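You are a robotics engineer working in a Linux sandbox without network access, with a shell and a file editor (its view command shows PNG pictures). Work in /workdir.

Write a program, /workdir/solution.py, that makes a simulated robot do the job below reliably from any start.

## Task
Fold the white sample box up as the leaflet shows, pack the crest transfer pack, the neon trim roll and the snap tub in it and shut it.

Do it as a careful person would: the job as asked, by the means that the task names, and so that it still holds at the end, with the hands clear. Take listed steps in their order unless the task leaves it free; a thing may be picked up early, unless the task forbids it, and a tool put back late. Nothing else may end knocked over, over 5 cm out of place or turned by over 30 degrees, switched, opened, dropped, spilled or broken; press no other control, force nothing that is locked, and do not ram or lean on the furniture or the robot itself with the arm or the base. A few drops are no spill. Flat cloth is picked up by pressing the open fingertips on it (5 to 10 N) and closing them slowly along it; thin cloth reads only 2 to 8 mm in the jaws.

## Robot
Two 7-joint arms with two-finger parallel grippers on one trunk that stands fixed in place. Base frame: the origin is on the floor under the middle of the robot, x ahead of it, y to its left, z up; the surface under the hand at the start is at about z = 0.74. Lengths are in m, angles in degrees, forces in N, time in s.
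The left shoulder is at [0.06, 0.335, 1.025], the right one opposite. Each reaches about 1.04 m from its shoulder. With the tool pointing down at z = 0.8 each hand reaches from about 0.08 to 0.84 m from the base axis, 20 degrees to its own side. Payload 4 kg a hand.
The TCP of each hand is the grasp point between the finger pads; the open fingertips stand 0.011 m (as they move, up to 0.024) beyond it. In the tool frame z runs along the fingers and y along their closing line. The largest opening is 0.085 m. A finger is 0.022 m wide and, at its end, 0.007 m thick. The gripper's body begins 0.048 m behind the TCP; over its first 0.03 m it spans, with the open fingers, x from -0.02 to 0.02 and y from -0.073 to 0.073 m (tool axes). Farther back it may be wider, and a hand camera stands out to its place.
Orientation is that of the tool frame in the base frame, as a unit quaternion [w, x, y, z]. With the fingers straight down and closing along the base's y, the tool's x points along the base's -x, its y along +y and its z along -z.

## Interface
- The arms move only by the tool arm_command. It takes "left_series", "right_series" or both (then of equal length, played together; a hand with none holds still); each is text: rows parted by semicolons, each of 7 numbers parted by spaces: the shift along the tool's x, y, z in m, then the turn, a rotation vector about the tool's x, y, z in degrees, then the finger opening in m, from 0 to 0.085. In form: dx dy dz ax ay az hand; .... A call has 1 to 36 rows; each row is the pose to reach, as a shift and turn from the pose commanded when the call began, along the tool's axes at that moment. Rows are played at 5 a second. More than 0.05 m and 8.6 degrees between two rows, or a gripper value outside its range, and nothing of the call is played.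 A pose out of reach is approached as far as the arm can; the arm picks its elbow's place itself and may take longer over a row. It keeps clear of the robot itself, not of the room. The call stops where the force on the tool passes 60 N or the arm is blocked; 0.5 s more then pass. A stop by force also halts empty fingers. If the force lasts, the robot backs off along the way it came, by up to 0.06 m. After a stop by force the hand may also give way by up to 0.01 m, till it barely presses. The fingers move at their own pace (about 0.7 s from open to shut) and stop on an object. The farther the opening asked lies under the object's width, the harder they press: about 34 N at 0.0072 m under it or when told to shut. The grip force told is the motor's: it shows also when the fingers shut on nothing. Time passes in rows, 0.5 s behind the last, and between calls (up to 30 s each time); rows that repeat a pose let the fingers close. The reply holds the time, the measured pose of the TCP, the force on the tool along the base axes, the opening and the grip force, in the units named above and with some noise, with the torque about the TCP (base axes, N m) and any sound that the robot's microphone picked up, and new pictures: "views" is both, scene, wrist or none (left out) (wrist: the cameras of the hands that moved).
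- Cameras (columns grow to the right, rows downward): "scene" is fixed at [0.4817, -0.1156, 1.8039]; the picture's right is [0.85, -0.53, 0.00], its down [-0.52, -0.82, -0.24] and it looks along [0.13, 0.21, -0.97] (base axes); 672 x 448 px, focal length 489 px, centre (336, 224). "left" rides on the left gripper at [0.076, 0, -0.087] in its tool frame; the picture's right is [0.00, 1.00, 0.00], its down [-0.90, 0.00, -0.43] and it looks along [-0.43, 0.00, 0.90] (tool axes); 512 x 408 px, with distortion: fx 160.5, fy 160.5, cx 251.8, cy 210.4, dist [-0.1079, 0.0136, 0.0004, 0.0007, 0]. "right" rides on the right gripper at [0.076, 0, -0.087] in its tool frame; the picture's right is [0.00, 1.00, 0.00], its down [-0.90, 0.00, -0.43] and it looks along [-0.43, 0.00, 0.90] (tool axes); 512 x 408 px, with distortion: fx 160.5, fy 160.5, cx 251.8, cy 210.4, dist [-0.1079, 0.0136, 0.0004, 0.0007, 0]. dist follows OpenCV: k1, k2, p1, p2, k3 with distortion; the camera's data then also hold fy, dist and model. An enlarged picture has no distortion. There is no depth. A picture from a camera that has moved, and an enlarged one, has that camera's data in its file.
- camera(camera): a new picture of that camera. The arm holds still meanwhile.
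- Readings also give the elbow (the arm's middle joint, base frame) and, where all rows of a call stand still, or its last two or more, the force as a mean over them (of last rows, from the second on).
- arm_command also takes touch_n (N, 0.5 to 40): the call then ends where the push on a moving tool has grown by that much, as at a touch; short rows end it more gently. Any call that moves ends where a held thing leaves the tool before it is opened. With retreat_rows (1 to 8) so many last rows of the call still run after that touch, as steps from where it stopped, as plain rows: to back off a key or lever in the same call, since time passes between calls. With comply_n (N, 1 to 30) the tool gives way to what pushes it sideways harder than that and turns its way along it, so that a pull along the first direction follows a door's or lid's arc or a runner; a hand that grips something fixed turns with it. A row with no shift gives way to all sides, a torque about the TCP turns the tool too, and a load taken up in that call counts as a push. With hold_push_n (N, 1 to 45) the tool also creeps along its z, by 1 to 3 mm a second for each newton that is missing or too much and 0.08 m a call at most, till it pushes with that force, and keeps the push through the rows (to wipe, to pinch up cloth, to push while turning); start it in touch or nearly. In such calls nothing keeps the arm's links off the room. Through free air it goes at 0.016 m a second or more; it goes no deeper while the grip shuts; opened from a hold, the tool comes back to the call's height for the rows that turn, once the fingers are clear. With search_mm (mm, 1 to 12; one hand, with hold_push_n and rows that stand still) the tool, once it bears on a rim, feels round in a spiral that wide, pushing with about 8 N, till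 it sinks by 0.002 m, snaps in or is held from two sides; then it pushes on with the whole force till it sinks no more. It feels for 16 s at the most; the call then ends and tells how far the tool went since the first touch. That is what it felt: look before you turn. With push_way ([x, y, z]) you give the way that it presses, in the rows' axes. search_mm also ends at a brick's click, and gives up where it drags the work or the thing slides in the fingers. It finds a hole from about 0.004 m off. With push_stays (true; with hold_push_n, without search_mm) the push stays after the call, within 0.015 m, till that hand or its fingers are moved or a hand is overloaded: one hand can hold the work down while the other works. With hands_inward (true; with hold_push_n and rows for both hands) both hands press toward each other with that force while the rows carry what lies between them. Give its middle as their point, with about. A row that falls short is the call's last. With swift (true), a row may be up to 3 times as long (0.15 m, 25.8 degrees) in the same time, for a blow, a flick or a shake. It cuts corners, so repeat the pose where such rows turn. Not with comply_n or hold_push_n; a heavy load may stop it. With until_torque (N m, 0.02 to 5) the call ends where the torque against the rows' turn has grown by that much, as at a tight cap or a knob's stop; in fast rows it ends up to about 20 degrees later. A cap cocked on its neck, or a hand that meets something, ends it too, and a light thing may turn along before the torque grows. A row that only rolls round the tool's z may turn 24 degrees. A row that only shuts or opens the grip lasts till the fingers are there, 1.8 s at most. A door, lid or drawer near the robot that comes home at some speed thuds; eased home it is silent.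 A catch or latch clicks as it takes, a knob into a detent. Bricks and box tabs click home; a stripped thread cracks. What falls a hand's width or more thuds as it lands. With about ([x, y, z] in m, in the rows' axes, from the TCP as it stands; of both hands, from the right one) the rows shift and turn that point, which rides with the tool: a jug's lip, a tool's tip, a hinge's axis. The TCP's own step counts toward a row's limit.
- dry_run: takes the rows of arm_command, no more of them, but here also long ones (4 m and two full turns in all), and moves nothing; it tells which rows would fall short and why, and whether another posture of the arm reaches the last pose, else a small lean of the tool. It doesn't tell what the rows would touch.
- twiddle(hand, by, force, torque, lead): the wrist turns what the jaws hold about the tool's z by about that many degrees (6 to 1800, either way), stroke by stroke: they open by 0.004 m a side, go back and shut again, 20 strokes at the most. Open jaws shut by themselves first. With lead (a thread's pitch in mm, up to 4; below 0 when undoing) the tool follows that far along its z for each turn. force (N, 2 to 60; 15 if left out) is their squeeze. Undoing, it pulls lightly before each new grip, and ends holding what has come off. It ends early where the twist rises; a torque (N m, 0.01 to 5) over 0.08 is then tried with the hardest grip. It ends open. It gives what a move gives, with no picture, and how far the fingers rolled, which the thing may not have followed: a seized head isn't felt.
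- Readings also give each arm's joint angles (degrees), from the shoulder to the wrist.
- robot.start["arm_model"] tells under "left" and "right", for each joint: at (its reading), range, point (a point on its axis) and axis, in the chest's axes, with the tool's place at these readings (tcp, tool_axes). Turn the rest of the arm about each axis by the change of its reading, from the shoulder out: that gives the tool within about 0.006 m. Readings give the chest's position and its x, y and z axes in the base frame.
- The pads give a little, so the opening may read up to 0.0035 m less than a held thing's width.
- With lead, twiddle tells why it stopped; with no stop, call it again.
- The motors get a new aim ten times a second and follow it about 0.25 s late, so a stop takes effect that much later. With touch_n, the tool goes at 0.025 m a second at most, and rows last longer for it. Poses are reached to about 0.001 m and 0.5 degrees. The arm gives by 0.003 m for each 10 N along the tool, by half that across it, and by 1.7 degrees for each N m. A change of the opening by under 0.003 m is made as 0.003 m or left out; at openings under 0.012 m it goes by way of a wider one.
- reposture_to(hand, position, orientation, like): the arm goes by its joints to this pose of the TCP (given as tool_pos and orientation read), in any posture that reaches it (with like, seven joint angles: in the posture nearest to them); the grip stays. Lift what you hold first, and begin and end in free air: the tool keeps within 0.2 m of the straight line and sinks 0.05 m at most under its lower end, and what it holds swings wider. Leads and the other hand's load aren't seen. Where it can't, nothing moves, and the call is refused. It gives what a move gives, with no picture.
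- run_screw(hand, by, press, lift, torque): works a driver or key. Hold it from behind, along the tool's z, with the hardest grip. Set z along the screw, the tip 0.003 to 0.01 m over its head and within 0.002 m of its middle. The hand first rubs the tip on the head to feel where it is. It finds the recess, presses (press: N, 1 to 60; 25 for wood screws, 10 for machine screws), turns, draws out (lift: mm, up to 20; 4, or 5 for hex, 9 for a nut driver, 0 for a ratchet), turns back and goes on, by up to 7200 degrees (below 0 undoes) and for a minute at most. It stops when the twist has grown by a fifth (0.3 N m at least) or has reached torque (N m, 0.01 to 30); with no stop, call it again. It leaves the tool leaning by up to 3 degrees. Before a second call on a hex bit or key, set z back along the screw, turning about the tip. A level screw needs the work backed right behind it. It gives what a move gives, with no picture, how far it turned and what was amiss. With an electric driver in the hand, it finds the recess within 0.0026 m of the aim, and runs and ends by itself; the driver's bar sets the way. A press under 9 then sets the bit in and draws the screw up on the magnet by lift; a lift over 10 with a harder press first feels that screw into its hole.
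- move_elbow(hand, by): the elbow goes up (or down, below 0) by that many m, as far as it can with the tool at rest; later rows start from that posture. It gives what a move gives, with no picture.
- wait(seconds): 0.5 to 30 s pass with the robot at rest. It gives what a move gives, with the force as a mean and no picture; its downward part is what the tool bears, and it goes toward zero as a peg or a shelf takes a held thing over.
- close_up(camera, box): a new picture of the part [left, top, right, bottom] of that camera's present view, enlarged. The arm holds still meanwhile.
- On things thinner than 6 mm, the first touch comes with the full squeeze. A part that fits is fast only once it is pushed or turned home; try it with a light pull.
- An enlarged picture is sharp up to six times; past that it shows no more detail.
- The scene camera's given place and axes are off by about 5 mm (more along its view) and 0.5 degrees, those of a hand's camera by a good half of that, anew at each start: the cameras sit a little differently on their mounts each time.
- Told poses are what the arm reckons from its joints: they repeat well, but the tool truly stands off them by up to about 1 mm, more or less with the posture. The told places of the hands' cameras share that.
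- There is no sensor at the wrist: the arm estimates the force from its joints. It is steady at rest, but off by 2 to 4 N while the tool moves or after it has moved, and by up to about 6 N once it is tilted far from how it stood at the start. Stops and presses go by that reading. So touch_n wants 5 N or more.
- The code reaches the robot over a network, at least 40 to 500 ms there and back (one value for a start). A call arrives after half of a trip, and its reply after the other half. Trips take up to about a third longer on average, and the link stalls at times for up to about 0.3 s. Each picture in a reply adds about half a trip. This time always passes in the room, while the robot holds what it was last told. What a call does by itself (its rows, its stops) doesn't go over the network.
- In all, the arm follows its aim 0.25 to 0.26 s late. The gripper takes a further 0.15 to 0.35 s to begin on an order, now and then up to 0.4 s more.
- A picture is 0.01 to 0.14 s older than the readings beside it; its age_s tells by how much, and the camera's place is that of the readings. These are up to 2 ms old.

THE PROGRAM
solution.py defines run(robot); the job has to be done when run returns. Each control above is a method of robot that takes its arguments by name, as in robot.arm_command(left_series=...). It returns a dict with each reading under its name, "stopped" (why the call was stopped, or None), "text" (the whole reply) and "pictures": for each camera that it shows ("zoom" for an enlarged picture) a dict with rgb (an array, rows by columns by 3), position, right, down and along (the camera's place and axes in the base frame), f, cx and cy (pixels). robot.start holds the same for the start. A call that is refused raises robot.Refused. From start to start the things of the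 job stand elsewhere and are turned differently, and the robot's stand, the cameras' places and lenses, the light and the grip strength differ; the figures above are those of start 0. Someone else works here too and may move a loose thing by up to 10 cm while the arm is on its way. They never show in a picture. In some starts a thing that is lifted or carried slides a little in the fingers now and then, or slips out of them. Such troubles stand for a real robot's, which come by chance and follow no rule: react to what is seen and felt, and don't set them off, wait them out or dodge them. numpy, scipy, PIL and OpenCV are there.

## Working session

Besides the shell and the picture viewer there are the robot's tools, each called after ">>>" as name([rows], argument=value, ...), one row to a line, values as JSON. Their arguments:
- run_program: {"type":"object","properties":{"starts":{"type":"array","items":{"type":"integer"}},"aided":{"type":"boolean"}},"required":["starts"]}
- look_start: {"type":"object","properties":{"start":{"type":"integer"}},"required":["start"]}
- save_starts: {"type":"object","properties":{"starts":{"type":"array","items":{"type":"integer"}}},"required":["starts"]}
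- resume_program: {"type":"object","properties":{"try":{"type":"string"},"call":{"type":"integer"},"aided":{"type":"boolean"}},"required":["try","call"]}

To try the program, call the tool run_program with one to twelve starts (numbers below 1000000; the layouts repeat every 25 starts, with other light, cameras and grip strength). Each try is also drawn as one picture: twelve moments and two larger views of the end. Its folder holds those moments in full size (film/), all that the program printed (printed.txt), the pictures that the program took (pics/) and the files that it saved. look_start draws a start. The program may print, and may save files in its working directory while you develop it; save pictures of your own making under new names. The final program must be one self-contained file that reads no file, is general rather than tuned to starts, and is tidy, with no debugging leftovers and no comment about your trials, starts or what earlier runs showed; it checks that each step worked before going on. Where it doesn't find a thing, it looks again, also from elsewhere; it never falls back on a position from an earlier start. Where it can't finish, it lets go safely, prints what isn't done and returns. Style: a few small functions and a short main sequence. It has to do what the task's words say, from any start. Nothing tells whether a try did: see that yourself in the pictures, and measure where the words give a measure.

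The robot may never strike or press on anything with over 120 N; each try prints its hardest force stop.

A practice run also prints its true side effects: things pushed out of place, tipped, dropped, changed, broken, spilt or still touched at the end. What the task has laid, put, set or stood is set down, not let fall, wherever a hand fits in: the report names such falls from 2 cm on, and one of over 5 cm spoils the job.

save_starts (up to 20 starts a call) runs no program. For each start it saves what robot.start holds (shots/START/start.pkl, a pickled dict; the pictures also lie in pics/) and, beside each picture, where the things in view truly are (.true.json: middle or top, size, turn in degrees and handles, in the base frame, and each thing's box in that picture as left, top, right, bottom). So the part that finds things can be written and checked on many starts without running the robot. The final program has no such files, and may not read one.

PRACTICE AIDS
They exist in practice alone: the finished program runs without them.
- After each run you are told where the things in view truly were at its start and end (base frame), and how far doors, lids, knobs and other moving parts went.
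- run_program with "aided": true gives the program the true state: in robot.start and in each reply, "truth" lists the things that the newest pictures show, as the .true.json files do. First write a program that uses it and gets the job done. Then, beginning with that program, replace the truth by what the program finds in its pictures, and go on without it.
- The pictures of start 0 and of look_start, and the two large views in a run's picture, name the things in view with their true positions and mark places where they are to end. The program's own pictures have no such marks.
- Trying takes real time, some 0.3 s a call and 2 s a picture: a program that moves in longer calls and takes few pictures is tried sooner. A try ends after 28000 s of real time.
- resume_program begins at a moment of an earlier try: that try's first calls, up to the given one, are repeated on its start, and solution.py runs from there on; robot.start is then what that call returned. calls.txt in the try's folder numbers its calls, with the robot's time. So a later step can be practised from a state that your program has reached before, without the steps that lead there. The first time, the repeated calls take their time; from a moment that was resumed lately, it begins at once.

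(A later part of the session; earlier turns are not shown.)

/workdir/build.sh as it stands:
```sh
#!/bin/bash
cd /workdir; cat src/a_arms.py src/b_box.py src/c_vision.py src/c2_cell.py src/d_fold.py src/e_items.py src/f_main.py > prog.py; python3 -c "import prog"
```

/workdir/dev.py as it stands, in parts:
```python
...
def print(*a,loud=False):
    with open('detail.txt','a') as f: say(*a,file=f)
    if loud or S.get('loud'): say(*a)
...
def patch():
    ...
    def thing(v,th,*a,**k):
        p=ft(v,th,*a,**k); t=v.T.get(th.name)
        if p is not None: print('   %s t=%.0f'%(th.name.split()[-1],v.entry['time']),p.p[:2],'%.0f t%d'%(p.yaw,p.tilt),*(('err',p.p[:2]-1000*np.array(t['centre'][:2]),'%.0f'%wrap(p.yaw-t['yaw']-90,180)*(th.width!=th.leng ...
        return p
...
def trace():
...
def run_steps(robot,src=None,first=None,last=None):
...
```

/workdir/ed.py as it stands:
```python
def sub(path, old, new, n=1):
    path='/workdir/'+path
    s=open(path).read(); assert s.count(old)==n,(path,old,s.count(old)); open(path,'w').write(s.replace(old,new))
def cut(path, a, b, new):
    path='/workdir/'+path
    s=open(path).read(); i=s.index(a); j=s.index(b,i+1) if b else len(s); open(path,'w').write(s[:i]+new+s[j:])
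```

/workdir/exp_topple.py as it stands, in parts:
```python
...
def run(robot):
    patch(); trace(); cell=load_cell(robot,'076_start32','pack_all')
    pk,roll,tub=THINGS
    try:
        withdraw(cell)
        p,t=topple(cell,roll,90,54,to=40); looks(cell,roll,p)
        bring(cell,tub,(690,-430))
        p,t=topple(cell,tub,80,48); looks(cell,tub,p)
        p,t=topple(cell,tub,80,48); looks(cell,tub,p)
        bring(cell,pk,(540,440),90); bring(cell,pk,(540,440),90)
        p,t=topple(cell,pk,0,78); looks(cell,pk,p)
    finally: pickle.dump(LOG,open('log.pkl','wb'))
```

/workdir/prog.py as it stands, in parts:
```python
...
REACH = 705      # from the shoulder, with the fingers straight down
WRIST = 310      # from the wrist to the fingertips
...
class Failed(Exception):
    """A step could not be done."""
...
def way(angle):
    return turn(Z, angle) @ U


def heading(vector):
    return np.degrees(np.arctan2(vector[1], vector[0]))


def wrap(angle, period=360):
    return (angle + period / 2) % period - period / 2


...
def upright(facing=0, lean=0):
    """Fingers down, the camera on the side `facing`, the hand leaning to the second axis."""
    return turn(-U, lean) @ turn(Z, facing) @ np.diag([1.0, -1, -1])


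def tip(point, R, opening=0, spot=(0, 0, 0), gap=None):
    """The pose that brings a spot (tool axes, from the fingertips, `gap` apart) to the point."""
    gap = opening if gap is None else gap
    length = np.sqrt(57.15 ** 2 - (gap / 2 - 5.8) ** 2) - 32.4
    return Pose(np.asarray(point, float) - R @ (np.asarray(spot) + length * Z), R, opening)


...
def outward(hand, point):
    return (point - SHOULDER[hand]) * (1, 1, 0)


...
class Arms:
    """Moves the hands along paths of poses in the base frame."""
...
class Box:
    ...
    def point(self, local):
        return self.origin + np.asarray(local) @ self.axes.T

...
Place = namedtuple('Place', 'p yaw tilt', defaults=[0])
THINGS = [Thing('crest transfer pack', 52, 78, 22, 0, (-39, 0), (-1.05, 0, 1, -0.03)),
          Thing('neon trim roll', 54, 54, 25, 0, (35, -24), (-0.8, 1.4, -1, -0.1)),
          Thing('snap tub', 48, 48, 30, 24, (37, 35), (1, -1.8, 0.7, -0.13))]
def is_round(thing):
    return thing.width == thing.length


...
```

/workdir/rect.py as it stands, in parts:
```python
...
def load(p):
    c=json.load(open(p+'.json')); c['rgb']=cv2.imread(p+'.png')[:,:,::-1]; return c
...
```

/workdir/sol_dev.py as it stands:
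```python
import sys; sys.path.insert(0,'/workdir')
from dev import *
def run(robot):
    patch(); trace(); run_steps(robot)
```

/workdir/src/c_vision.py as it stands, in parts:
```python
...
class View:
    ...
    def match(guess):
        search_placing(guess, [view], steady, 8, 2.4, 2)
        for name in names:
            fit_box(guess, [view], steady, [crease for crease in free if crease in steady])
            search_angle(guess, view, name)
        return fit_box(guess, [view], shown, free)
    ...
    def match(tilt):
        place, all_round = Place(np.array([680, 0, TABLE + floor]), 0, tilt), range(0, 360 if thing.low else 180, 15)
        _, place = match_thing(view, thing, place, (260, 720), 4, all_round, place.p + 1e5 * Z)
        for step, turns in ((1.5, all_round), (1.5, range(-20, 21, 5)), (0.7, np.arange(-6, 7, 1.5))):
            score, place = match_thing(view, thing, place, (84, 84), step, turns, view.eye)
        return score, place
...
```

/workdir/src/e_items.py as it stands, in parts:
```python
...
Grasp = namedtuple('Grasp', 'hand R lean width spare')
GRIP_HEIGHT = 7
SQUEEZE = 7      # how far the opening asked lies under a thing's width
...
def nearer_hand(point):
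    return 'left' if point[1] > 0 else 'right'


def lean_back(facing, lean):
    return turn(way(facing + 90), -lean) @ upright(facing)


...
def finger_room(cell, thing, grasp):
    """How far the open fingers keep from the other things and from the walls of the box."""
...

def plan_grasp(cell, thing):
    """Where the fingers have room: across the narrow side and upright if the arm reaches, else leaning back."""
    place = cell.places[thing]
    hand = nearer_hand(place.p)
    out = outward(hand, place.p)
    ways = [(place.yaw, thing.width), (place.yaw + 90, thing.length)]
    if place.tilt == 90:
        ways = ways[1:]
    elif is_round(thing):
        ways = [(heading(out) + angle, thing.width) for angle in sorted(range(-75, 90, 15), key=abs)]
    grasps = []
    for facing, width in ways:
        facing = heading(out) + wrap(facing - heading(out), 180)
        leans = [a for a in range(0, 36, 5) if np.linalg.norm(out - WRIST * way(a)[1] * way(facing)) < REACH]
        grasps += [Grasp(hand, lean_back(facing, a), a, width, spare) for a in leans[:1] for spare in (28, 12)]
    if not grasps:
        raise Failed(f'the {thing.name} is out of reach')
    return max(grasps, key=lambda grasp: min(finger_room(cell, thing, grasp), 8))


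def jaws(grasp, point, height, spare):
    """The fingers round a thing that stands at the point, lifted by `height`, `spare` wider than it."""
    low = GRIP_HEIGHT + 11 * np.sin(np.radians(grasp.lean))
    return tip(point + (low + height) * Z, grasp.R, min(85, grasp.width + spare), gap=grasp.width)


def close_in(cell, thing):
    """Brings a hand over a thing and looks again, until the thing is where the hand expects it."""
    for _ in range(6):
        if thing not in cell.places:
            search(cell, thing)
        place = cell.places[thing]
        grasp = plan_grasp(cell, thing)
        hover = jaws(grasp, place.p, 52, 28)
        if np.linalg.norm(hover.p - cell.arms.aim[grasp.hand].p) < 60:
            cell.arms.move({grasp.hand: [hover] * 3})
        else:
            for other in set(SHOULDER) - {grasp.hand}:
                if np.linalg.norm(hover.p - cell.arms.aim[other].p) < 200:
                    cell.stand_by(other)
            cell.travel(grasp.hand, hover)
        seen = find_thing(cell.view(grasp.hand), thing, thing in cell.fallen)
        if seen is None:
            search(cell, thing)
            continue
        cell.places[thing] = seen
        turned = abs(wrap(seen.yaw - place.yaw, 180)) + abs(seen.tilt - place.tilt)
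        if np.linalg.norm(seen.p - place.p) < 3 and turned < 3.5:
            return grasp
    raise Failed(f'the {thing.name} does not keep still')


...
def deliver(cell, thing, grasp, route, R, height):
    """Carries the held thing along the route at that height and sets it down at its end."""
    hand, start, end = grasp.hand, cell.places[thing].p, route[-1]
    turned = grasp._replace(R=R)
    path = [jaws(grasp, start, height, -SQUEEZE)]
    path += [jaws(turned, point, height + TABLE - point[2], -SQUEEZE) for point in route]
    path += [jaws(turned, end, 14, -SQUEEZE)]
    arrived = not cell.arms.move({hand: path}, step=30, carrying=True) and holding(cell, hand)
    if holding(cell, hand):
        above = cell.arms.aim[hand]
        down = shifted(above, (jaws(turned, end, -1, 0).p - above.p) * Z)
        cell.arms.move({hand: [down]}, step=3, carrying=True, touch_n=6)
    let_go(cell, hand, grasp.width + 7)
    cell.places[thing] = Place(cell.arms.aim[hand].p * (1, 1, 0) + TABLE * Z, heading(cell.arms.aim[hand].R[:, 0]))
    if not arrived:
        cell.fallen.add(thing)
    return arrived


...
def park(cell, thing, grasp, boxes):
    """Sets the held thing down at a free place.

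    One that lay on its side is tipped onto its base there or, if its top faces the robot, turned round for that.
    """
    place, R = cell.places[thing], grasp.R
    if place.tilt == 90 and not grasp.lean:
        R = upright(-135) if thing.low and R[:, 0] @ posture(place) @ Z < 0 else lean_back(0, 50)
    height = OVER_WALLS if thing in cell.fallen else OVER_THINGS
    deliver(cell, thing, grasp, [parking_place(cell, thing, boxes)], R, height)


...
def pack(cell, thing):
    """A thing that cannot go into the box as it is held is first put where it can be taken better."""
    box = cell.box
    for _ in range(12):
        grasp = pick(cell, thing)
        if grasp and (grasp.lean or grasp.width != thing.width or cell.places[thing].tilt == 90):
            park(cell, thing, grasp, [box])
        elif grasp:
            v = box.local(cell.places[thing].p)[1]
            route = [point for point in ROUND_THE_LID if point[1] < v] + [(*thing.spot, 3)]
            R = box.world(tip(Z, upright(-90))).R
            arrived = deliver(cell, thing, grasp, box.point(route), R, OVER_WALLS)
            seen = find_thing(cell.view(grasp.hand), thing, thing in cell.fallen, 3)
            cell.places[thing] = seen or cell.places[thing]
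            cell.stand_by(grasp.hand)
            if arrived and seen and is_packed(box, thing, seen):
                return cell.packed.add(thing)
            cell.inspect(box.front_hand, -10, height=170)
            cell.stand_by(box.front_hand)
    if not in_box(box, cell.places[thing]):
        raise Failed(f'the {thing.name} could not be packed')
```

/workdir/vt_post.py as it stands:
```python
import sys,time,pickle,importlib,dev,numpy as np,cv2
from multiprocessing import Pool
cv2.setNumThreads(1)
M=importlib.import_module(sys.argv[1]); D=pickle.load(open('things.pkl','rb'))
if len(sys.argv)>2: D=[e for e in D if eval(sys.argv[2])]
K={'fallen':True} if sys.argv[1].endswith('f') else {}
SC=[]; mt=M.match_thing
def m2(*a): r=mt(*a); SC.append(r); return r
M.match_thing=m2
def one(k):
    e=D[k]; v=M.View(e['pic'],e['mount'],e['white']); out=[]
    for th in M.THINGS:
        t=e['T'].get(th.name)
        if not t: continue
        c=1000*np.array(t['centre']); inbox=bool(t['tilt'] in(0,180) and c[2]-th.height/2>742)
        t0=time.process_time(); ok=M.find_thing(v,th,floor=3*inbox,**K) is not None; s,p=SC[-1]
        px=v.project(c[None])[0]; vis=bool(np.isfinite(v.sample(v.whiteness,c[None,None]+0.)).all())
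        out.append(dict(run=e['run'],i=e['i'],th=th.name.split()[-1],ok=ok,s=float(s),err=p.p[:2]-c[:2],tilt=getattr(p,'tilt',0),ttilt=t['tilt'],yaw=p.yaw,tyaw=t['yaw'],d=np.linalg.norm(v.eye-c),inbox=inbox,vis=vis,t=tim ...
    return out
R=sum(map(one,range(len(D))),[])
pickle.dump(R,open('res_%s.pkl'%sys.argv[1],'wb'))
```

```bash
cd /workdir && cut -c1-150 runs/084_start32/detail.txt
```

```text
== pack_all t=757.0
   pack t=765 [621.5 440.9] 124 t90
   pack t=770 [623.3 441.2] 120 t90
   RESYNC t=772 left [ 0.3 -0.8  1.5] 0.2
   pack t=772 [622.5 440.7] 120 t90
   t=783.9 ['deliver'] stopped in row 5 (left hand): the force on the tool changed by as much 
   pack t=790 [595.8 444.8] 90 t0
   RESYNC t=794 left [-0.3  0.3 -0.7] 0.6
   pack t=794 [596.8 445.5] 90 t0
   t=813.8 ['deliver'] stopped in row 5 (left hand): the force on the tool changed by as much 
   pack t=816 [514.2 -54.2] 90 t0
   roll t=825 [ 615. -319.] 132 t90
   roll t=828 [ 615.  -319.2] 130 t90
   t=840.5 ['deliver'] stopped in row 5 (right hand): the force on the tool changed by as muc 
   roll t=846 [ 599.8 -320.7] 0 t0
   roll t=848 [ 600.5 -320. ] 0 t0
   RESYNC t=864 right [-1.4 -0.2  1.4] 0.4
   roll t=864 [590.5 -72. ] 0 t0 err [0.5 7. ] 
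   tub t=873 [ 686.  -430.6] 0 t180
   tub t=876 [ 686.  -430.2] 0 t180
   t=889.2 ['deliver'] stopped in row 5 (right hand): the force on the tool changed by as muc 
   seen t=900 r n=98 556.0,-55.1,0.7 err 1.0,0.9,-0.3 
FAILED t=944 ['pack_all:1258', 'pack:1159', 'pick:1062', 'close_in:1047', 'search:992'] Failed('the snap tub is not to be seen')
```

```bash
cd /workdir && python3 - <<'EOF'
from ed import *
e='src/e_items.py'
cut(e,'def plan_grasp','def close_in','''def plan_grasp(cell, thing):
    """Where the fingers have room: across the narrow side and upright if the arm reaches, else leaning back.

    A thing that has to be turned up again is held along the line that it is to turn about.
    """
    place = cell.places[thing]
    hand = nearer_hand(place.p)
    out = outward(hand, place.p)
    ways, leans = [(place.yaw, thing.width), (place.yaw + 90, thing.length)], range(0, 36, 5)
    if place.tilt == 180:
        ways, leans = [(heading(out) + 89 * np.sign(place.p[1]), thing.width)], [-28, *leans]
    elif place.tilt == 90:
        ways = ways[1:]
    elif is_round(thing):
        ways = [(heading(out) + angle, thing.width) for angle in sorted(range(-75, 90, 15), key=abs)]
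    grasps = []
    for facing, width in ways:
        facing = heading(out) + wrap(facing - heading(out), 180)
        reached = [a for a in leans if np.linalg.norm(out - WRIST * way(a)[1] * way(facing)) < REACH]
        grasps += [Grasp(hand, lean_back(facing, a), a, width, spare) for a in reached[:1] for spare in (28, 12)]
    if not grasps:
        raise Failed(f'the {thing.name} is out of reach')
    return max(grasps, key=lambda grasp: min(finger_room(cell, thing, grasp), 8))


def jaws(grasp, point, height, spare):
    """The fingers round a thing that stands at the point, lifted by `height`, `spare` wider than it."""
    low = GRIP_HEIGHT + 11 * abs(np.sin(np.radians(grasp.lean)))
    return tip(point + (low + height) * Z, grasp.R, min(85, grasp.width + spare), gap=grasp.width)


''')
sub(e,"jaws(turned, end, 14, -SQUEEZE)","jaws(turned, end, 17, -SQUEEZE)")
sub(e,"    if place.tilt == 90 and not grasp.lean:","    if place.tilt and grasp.lean <= 0:")
sub(e,"    One that lay on its side is tipped onto its base there or, if its top faces the robot, turned round for that.\n","    One that has toppled is tipped back by a quarter turn there or, if its top faces the robot,\n    turned round for that.\n")
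sub(e,"or cell.places[thing].tilt == 90):","or cell.places[thing].tilt):")
sub(e,"thing, thing in cell.fallen, 3)","thing, fallen=not arrived, floor=3)")
s=open('vt_post.py').read()
s=s.replace("t0=time.process_time();","t0=time.process_time(); SC.clear();").replace("s,p=SC[-1]","s,p=max(SC[3::4] or SC[-1:],key=lambda r:r[0])")
open('vt_post.py','w').write(s)
EOF
./build.sh; cp prog.py progf.py; grep -n " 86[4-9]\.[0-9] s" runs/084_start32/calls.txt; cat > solution.py <<'EOF'
import sys; sys.path.insert(0,'/workdir')
from dev import *
def run(robot):
    def prep(c):
        c.arms=Arms(robot); c.fallen=set(THINGS); c.packed=set(THINGS[:2])
        for t in THINGS[:2]: c.places[t]=Place(c.box.point((*t.spot,3)),90)
    S['prepare']=prep
    pk=P.pack; P.pack=lambda c,t: t in c.packed or pk(c,t)
    dl=P.deliver
    def deliver(cell,thing,grasp,route,R,height):
        if cell.places[thing].tilt==90 and not S.get('once'): S['once']=1; R=upright(-150)
        return dl(cell,thing,grasp,route,R,height)
    P.deliver=deliver
    patch(); trace(); run_steps(robot,'076_start32','pack_all')
EOF
export OMP_NUM_THREADS=1 OPENBLAS_NUM_THREADS=1; timeout 480 python3 vt_post.py progf "e['run'][:3]>='076'";  python3 vt_rep.py progf | grep -v fallen; python3 -c "
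import pickle,numpy as np
R=pickle.load(open('res_progf.pkl','rb'))
F=[r for r in R if r['ttilt']>20 and not(r['th']=='roll' and r['ttilt']>160) and r['d']<500]
print(len(F),[(r['run'][:3],r['i'],r['th'],round(r['s'],2),r['tilt'],r['ttilt']) for r in F if not r['ok'] or abs(r['tilt']-r['ttilt'])>20])"
```

```text
432:432 864.1 s arm_command
433:433 864.2 s camera
434:434 864.5 s camera
435:435 869.6 s arm_command
time 0.72
pack near 34/34 err 0.5 0.8 2.1 s 0.82 0.85 wrongtilt 0 yaw 1.5
pack box 20/20 err 1.3 2.1 2.6 s 0.51 0.86 wrongtilt 0 yaw 6.0
pack mid 17/47 err 2.8 4.0 15.8 s 0.52 0.76 wrongtilt 0 yaw 7.0
pack far 15/52 err 5.1 26.8 32.6 s 0.54 0.58 wrongtilt 4 yaw 42.5
  false [('076_start34', 8, 0.53, 0, 1), ('078', 15, 0.44, 0, 0), ('079', 3, 0.41, 90, 0)]
roll near 26/26 err 0.9 1.5 1.9 s 0.86 0.97 wrongtilt 0 
roll box 13/13 err 5.8 7.0 7.0 s 0.76 0.81 wrongtilt 4 
roll mid 19/42 err 2.8 8.4 13.8 s 0.51 0.81 wrongtilt 6 
roll far 9/41 err 4.4 14.1 21.0 s 0.52 0.89 wrongtilt 1 
  false [('079', 8, 0.69, 0, 1), ('079', 9, 0.22, 90, 0), ('077_start30', 14, 0.09, 90, 0)]
tub near 44/48 err 1.0 1.6 1.9 s 0.76 0.87 wrongtilt 0 
tub box 6/6 err 0.4 1.2 1.8 s 0.72 0.74 wrongtilt 0 
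tub mid 13/27 err 1.8 3.0 4.6 s 0.58 0.79 wrongtilt 0 
tub far 8/40 err 3.6 6.8 8.3 s 0.64 0.72 wrongtilt 0 
  false [('076_start44', 31, 0.42, 180, 0), ('076_start30', 32, 0.4, 90, 0), ('081', 5, 0.39, 90, 0)]
60 [('077', 17, 'tub', 0.31, 180, 87), ('077', 18, 'tub', 0.33, 90, 87), ('077', 20, 'tub', 0.33, 90, 87), ('078', 11, 'roll', 0.33, 90, 90), ('079', 0, 'roll', 0.5, 90, 90), ('081', 8, 'pack', 0.23, 90, 90), ('081', 9, 'pack', 0.44, 90, 90)]
```

>>> resume_program(try="084_start32", call=435, aided=true)

```text
start 32: the program ran to its end; ended at 1072 s after 95 calls; force stops 0; side effects: none; picture: runs/085_start32/film.png
truly, at the start (base frame, m): white sample box middle [0.663, -0.025, 0.741], turned 3.0 degrees; crest transfer pack middle [0.701, 0.414, 0.751], turned 136.0 degrees; white sample box inside top [0.663, -0.024, 0.743], turned 3.0 degrees; neon trim roll middle [0.551, -0.286, 0.752], turned 45.0 degrees; snap tub middle [0.726, -0.388, 0.755], turned -143.0 degrees; white sample box left front ear middle [0.558, -0.139, 0.741], turned to -0.0 degrees (shut 90.0, open 0.0); white sample box inner wall middle [0.671, -0.185, 0.741], turned to 0.0 degrees (shut 90.0, open 0.0); white sample box wall top middle [0.67, -0.158, 0.741], turned to -0.0 degrees (shut 90.0, open 0.0); white sample box front wall middle [0.669, -0.131, 0.741], turned to -0.0 degrees (shut 90.0, open 0.0); white sample box left side middle [0.552, -0.031, 0.741], turned to 0.0 degrees (shut 90.0, open 0.0); white sample box left lid wing middle [0.551, 0.178, 0.741], turned to 0.0 degrees (shut 90.0, open 0.0); white sample box left back ear middle [0.547, 0.074, 0.741], turned to 0.0 degrees (shut 90.0, open 0.0); white sample box lid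 middle [0.652, 0.181, 0.741], turned to 0.0 degrees (shut 90.0, open 0.0); white sample box right front ear middle [0.779, -0.127, 0.741], turned to -0.0 degrees (shut 90.0, open 0.0); white sample box back wall middle [0.657, 0.08, 0.741], turned to -0.0 degrees (shut 90.0, open 0.0); white sample box lid flap middle [0.647, 0.276, 0.741], turned to 0.0 degrees (shut 90.0, open 0.0)
truly, at the end (base frame, m): white sample box middle [0.555, -0.057, 0.741], turned 1.0 degrees; white sample box wall top middle [0.556, -0.136, 0.789], turned to 91.6 degrees (shut 90.0, open 0.0); white sample box front wall middle [0.556, -0.139, 0.766], turned to 89.4 degrees (shut 90.0, open 0.0); white sample box lid flap middle [0.556, -0.127, 0.774], turned to 88.2 degrees (shut 90.0, open 0.0); white sample box inner wall middle [0.556, -0.132, 0.766], turned to 87.6 degrees (shut 90.0, open 0.0); white sample box lid middle [0.555, -0.05, 0.792], turned to 91.1 degrees (shut 90.0, open 0.0); white sample box left lid wing middle [0.474, -0.054, 0.773], turned to 92.2 degrees (shut 90.0, open 0.0); white sample box right lid wing middle [0.637, -0.053, 0.773], turned to 91.1 degrees (shut 90.0, open 0.0); white sample box left side middle [0.469, -0.058, 0.766], turned to 89.4 degrees (shut 90.0, open 0.0); white sample box right side middle [0.642, -0.056, 0.766], turned to 89.4 degrees (shut 90.0, open 0.0); white sample box back wall middle [0.554, 0.026, 0.766], turned to 87.2 degrees (shut 90.0, open 0.0); white sample box right back ear middle [0.614, 0.022, 0.766], turned to 89.4 degrees (shut 90.0, open 0.0); leaflet middle [0.932, 0.122, 0.873], turned -94.0 degrees
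truly, parts that move: white sample box left front ear turns from 90 (shut) to 0 (open) degrees: -0 at the start, -0 to -0 on the way, -0 at the end; white sample box inner wall turns from 90 (shut) to 0 (open) degrees: 0 at the start, 0 to 87.6 on the way, 87.6 at the end; white sample box wall top turns from 90 (shut) to 0 (open) degrees: -0 at the start, -0 to 91.6 on the way, 91.6 at the end; white sample box front wall turns from 90 (shut) to 0 (open) degrees: -0 at the start, -0 to 89.4 on the way, 89.4 at the end; white sample box left side turns from 90 (shut) to 0 (open) degrees: 0 at the start, 0 to 89.4 on the way, 89.4 at the end; white sample box left lid wing turns from 90 (shut) to 0 (open) degrees: 0 at the start, 0 to 92.6 on the way, 92.2 at the end; white sample box left back ear turns from 90 (shut) to 0 (open) degrees: 0 at the start, 0 to 90 on the way, 89.4 at the end; white sample box lid turns from 90 (shut) to 0 (open) degrees: 0 at the start, 0 to 91.1 on the way, 91.1 at the end
DONE t=1072
```

```bash
cd /workdir && cut -c1-150 runs/085_start32/detail.txt
```

```text
== pack_all t=869.6
   tub t=876 [ 685.8 -431.3] 0 t180
   tub t=883 [ 685.8 -429.2] 0 t180
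   t=896.6 ['deliver'] stopped in row 5 (right hand): the force on the tool changed by as muc 
   tub t=902 [ 669.2 -420. ] 90 t90 err [2.2 0. ] 
   tub t=904 [ 669.2 -420. ] 90 t90 err [2.2 0. ] 
   TRUE MOVE snap tub [ 667. -420.  764.] -> [ 666. -429.  764.] tilt 87
   tub t=927 [ 667.7 -428.2] 306 t90 err [1.7 0.8] 
   tub t=931 [ 667.7 -428.1] 298 t90 err [1.7 0.9] 
   tub t=934 [ 667.7 -427.8] 301 t90 err [1.7 1.2] 
   TRUE MOVE snap tub [ 666. -429.  764.] -> [ 662. -426.  764.] tilt 87
   tub t=956 [ 664. -426.] 495 t90 err [2. 0.] 
   tub t=960 [ 663.7 -425.7] 136 t90 err [1.7 0.3] 
   t=973.1 ['deliver'] stopped in row 6 (right hand): the force on the tool changed by as muc 
   TRUE MOVE snap tub [ 662. -426.  764.] -> [ 627. -424.  755.] tilt 0
   tub t=978 [ 628.3 -424. ] 0 t0 err [1.3 0. ] 
   tub t=981 [ 628.2 -424. ] 0 t0 err [1.2 0. ] 
   RESYNC t=997 right [ 0.9 -0.4  1.5] 0.4
   TRUE MOVE snap tub [ 627. -424.  755.] -> [594. -21. 758.] tilt 0
   tub t=997 [595.2 -20.3] 0 t0 err [1.2 0.7] 
   RESYNC t=1002 right [ 1.3 -0.6 -1.1] 0.3
== shut_lid t=1001.9
   seen t=1004 r n=97 556.2,-55.2,0.6 err 1.2,0.8,-0.4 *bw 37/38
   outline -85.5 fw=89 wt=92 iw=88 bw=87 lid=91 flap=88 fbe=89 fwg=91 ns=89 nbe=89 nwg=92
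   outline -83.5 fw=89 wt=92 iw=88 bw=87 lid=91 flap=88 fs=89 fwg=91 ns=89 nwg=92
== withdraw t=1066.8
DONE t=1072
```

```bash
cd /workdir && export OMP_NUM_THREADS=1 OPENBLAS_NUM_THREADS=1; python3 - <<'EOF'
import glob,pickle,re,dev,numpy as np
for d in sorted(glob.glob('runs/07[046]_*')+glob.glob('runs/047_*')):
    L=pickle.load(open(d+'/log.pkl','rb')); tr=[(float(m.group(1)),m.group(2)) for l in open(d+'/trace.txt') if (m:=re.match(r"t=([\d.]+) \['(\w+)",l))]
    last={}
    for e in L:
        for n in('box','crest transfer pack','neon trim roll','snap tub','leaflet'):
            if n in e['T']:
                p=1000*np.array(e['T'][n]['centre'][:2])
                if n in last and np.linalg.norm(p-last[n][1])>8:
                    fs={f for t,f in tr if last[n][0]<t<=e['time']}
                    if not fs&({'follow'} if n=='box' else {'deliver'}): print(d[5:],n,last[n],'->',round(e['time']),p,fs)
                last[n]=(e['time'],p)
EOF
```

```text
070_start0 neon trim roll (366.3, array([ 571., -320.])) -> 425 [ 571. -302.] {'roll_front_wall', 'hold', 'unhold', 'stand_front_wall', 'look_down', 'stand_by', 'seat_tabs'}
070_start19 snap tub (59.9, array([ 637., -307.])) -> 68 [ 586. -374.] {'stand_by', 'close_in'}
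070_start5 snap tub (282.9, array([ 568., -292.])) -> 331 [ 567. -263.] {'roll_front_wall', 'hold', 'unhold', 'stand_front_wall', 'look_down', 'stand_by', 'seat_tabs'}
070_start7 neon trim roll (344.2, array([ 557., -320.])) -> 401 [ 557. -303.] {'roll_front_wall', 'hold', 'unhold', 'stand_front_wall', 'look_down', 'stand_by', 'seat_tabs'}
070_start9 neon trim roll (353.0, array([ 589., -320.])) -> 403 [ 588. -302.] {'roll_front_wall', 'hold', 'unhold', 'stand_front_wall', 'look_down', 'stand_by', 'seat_tabs'}
074_start29 crest transfer pack (473.8, array([646., 374.])) -> 484 [641. 313.] {'stand_by', 'close_in'}
074_start33 snap tub (63.2, array([ 548., -215.])) -> 71 [ 501. -234.] {'stand_by', 'close_in'}
```

```bash
cd /workdir && cp sol_dev.py solution.py; awk 'length>120 {print FILENAME": "FNR": "length}' src/*.py
```

```text
(no output)
```

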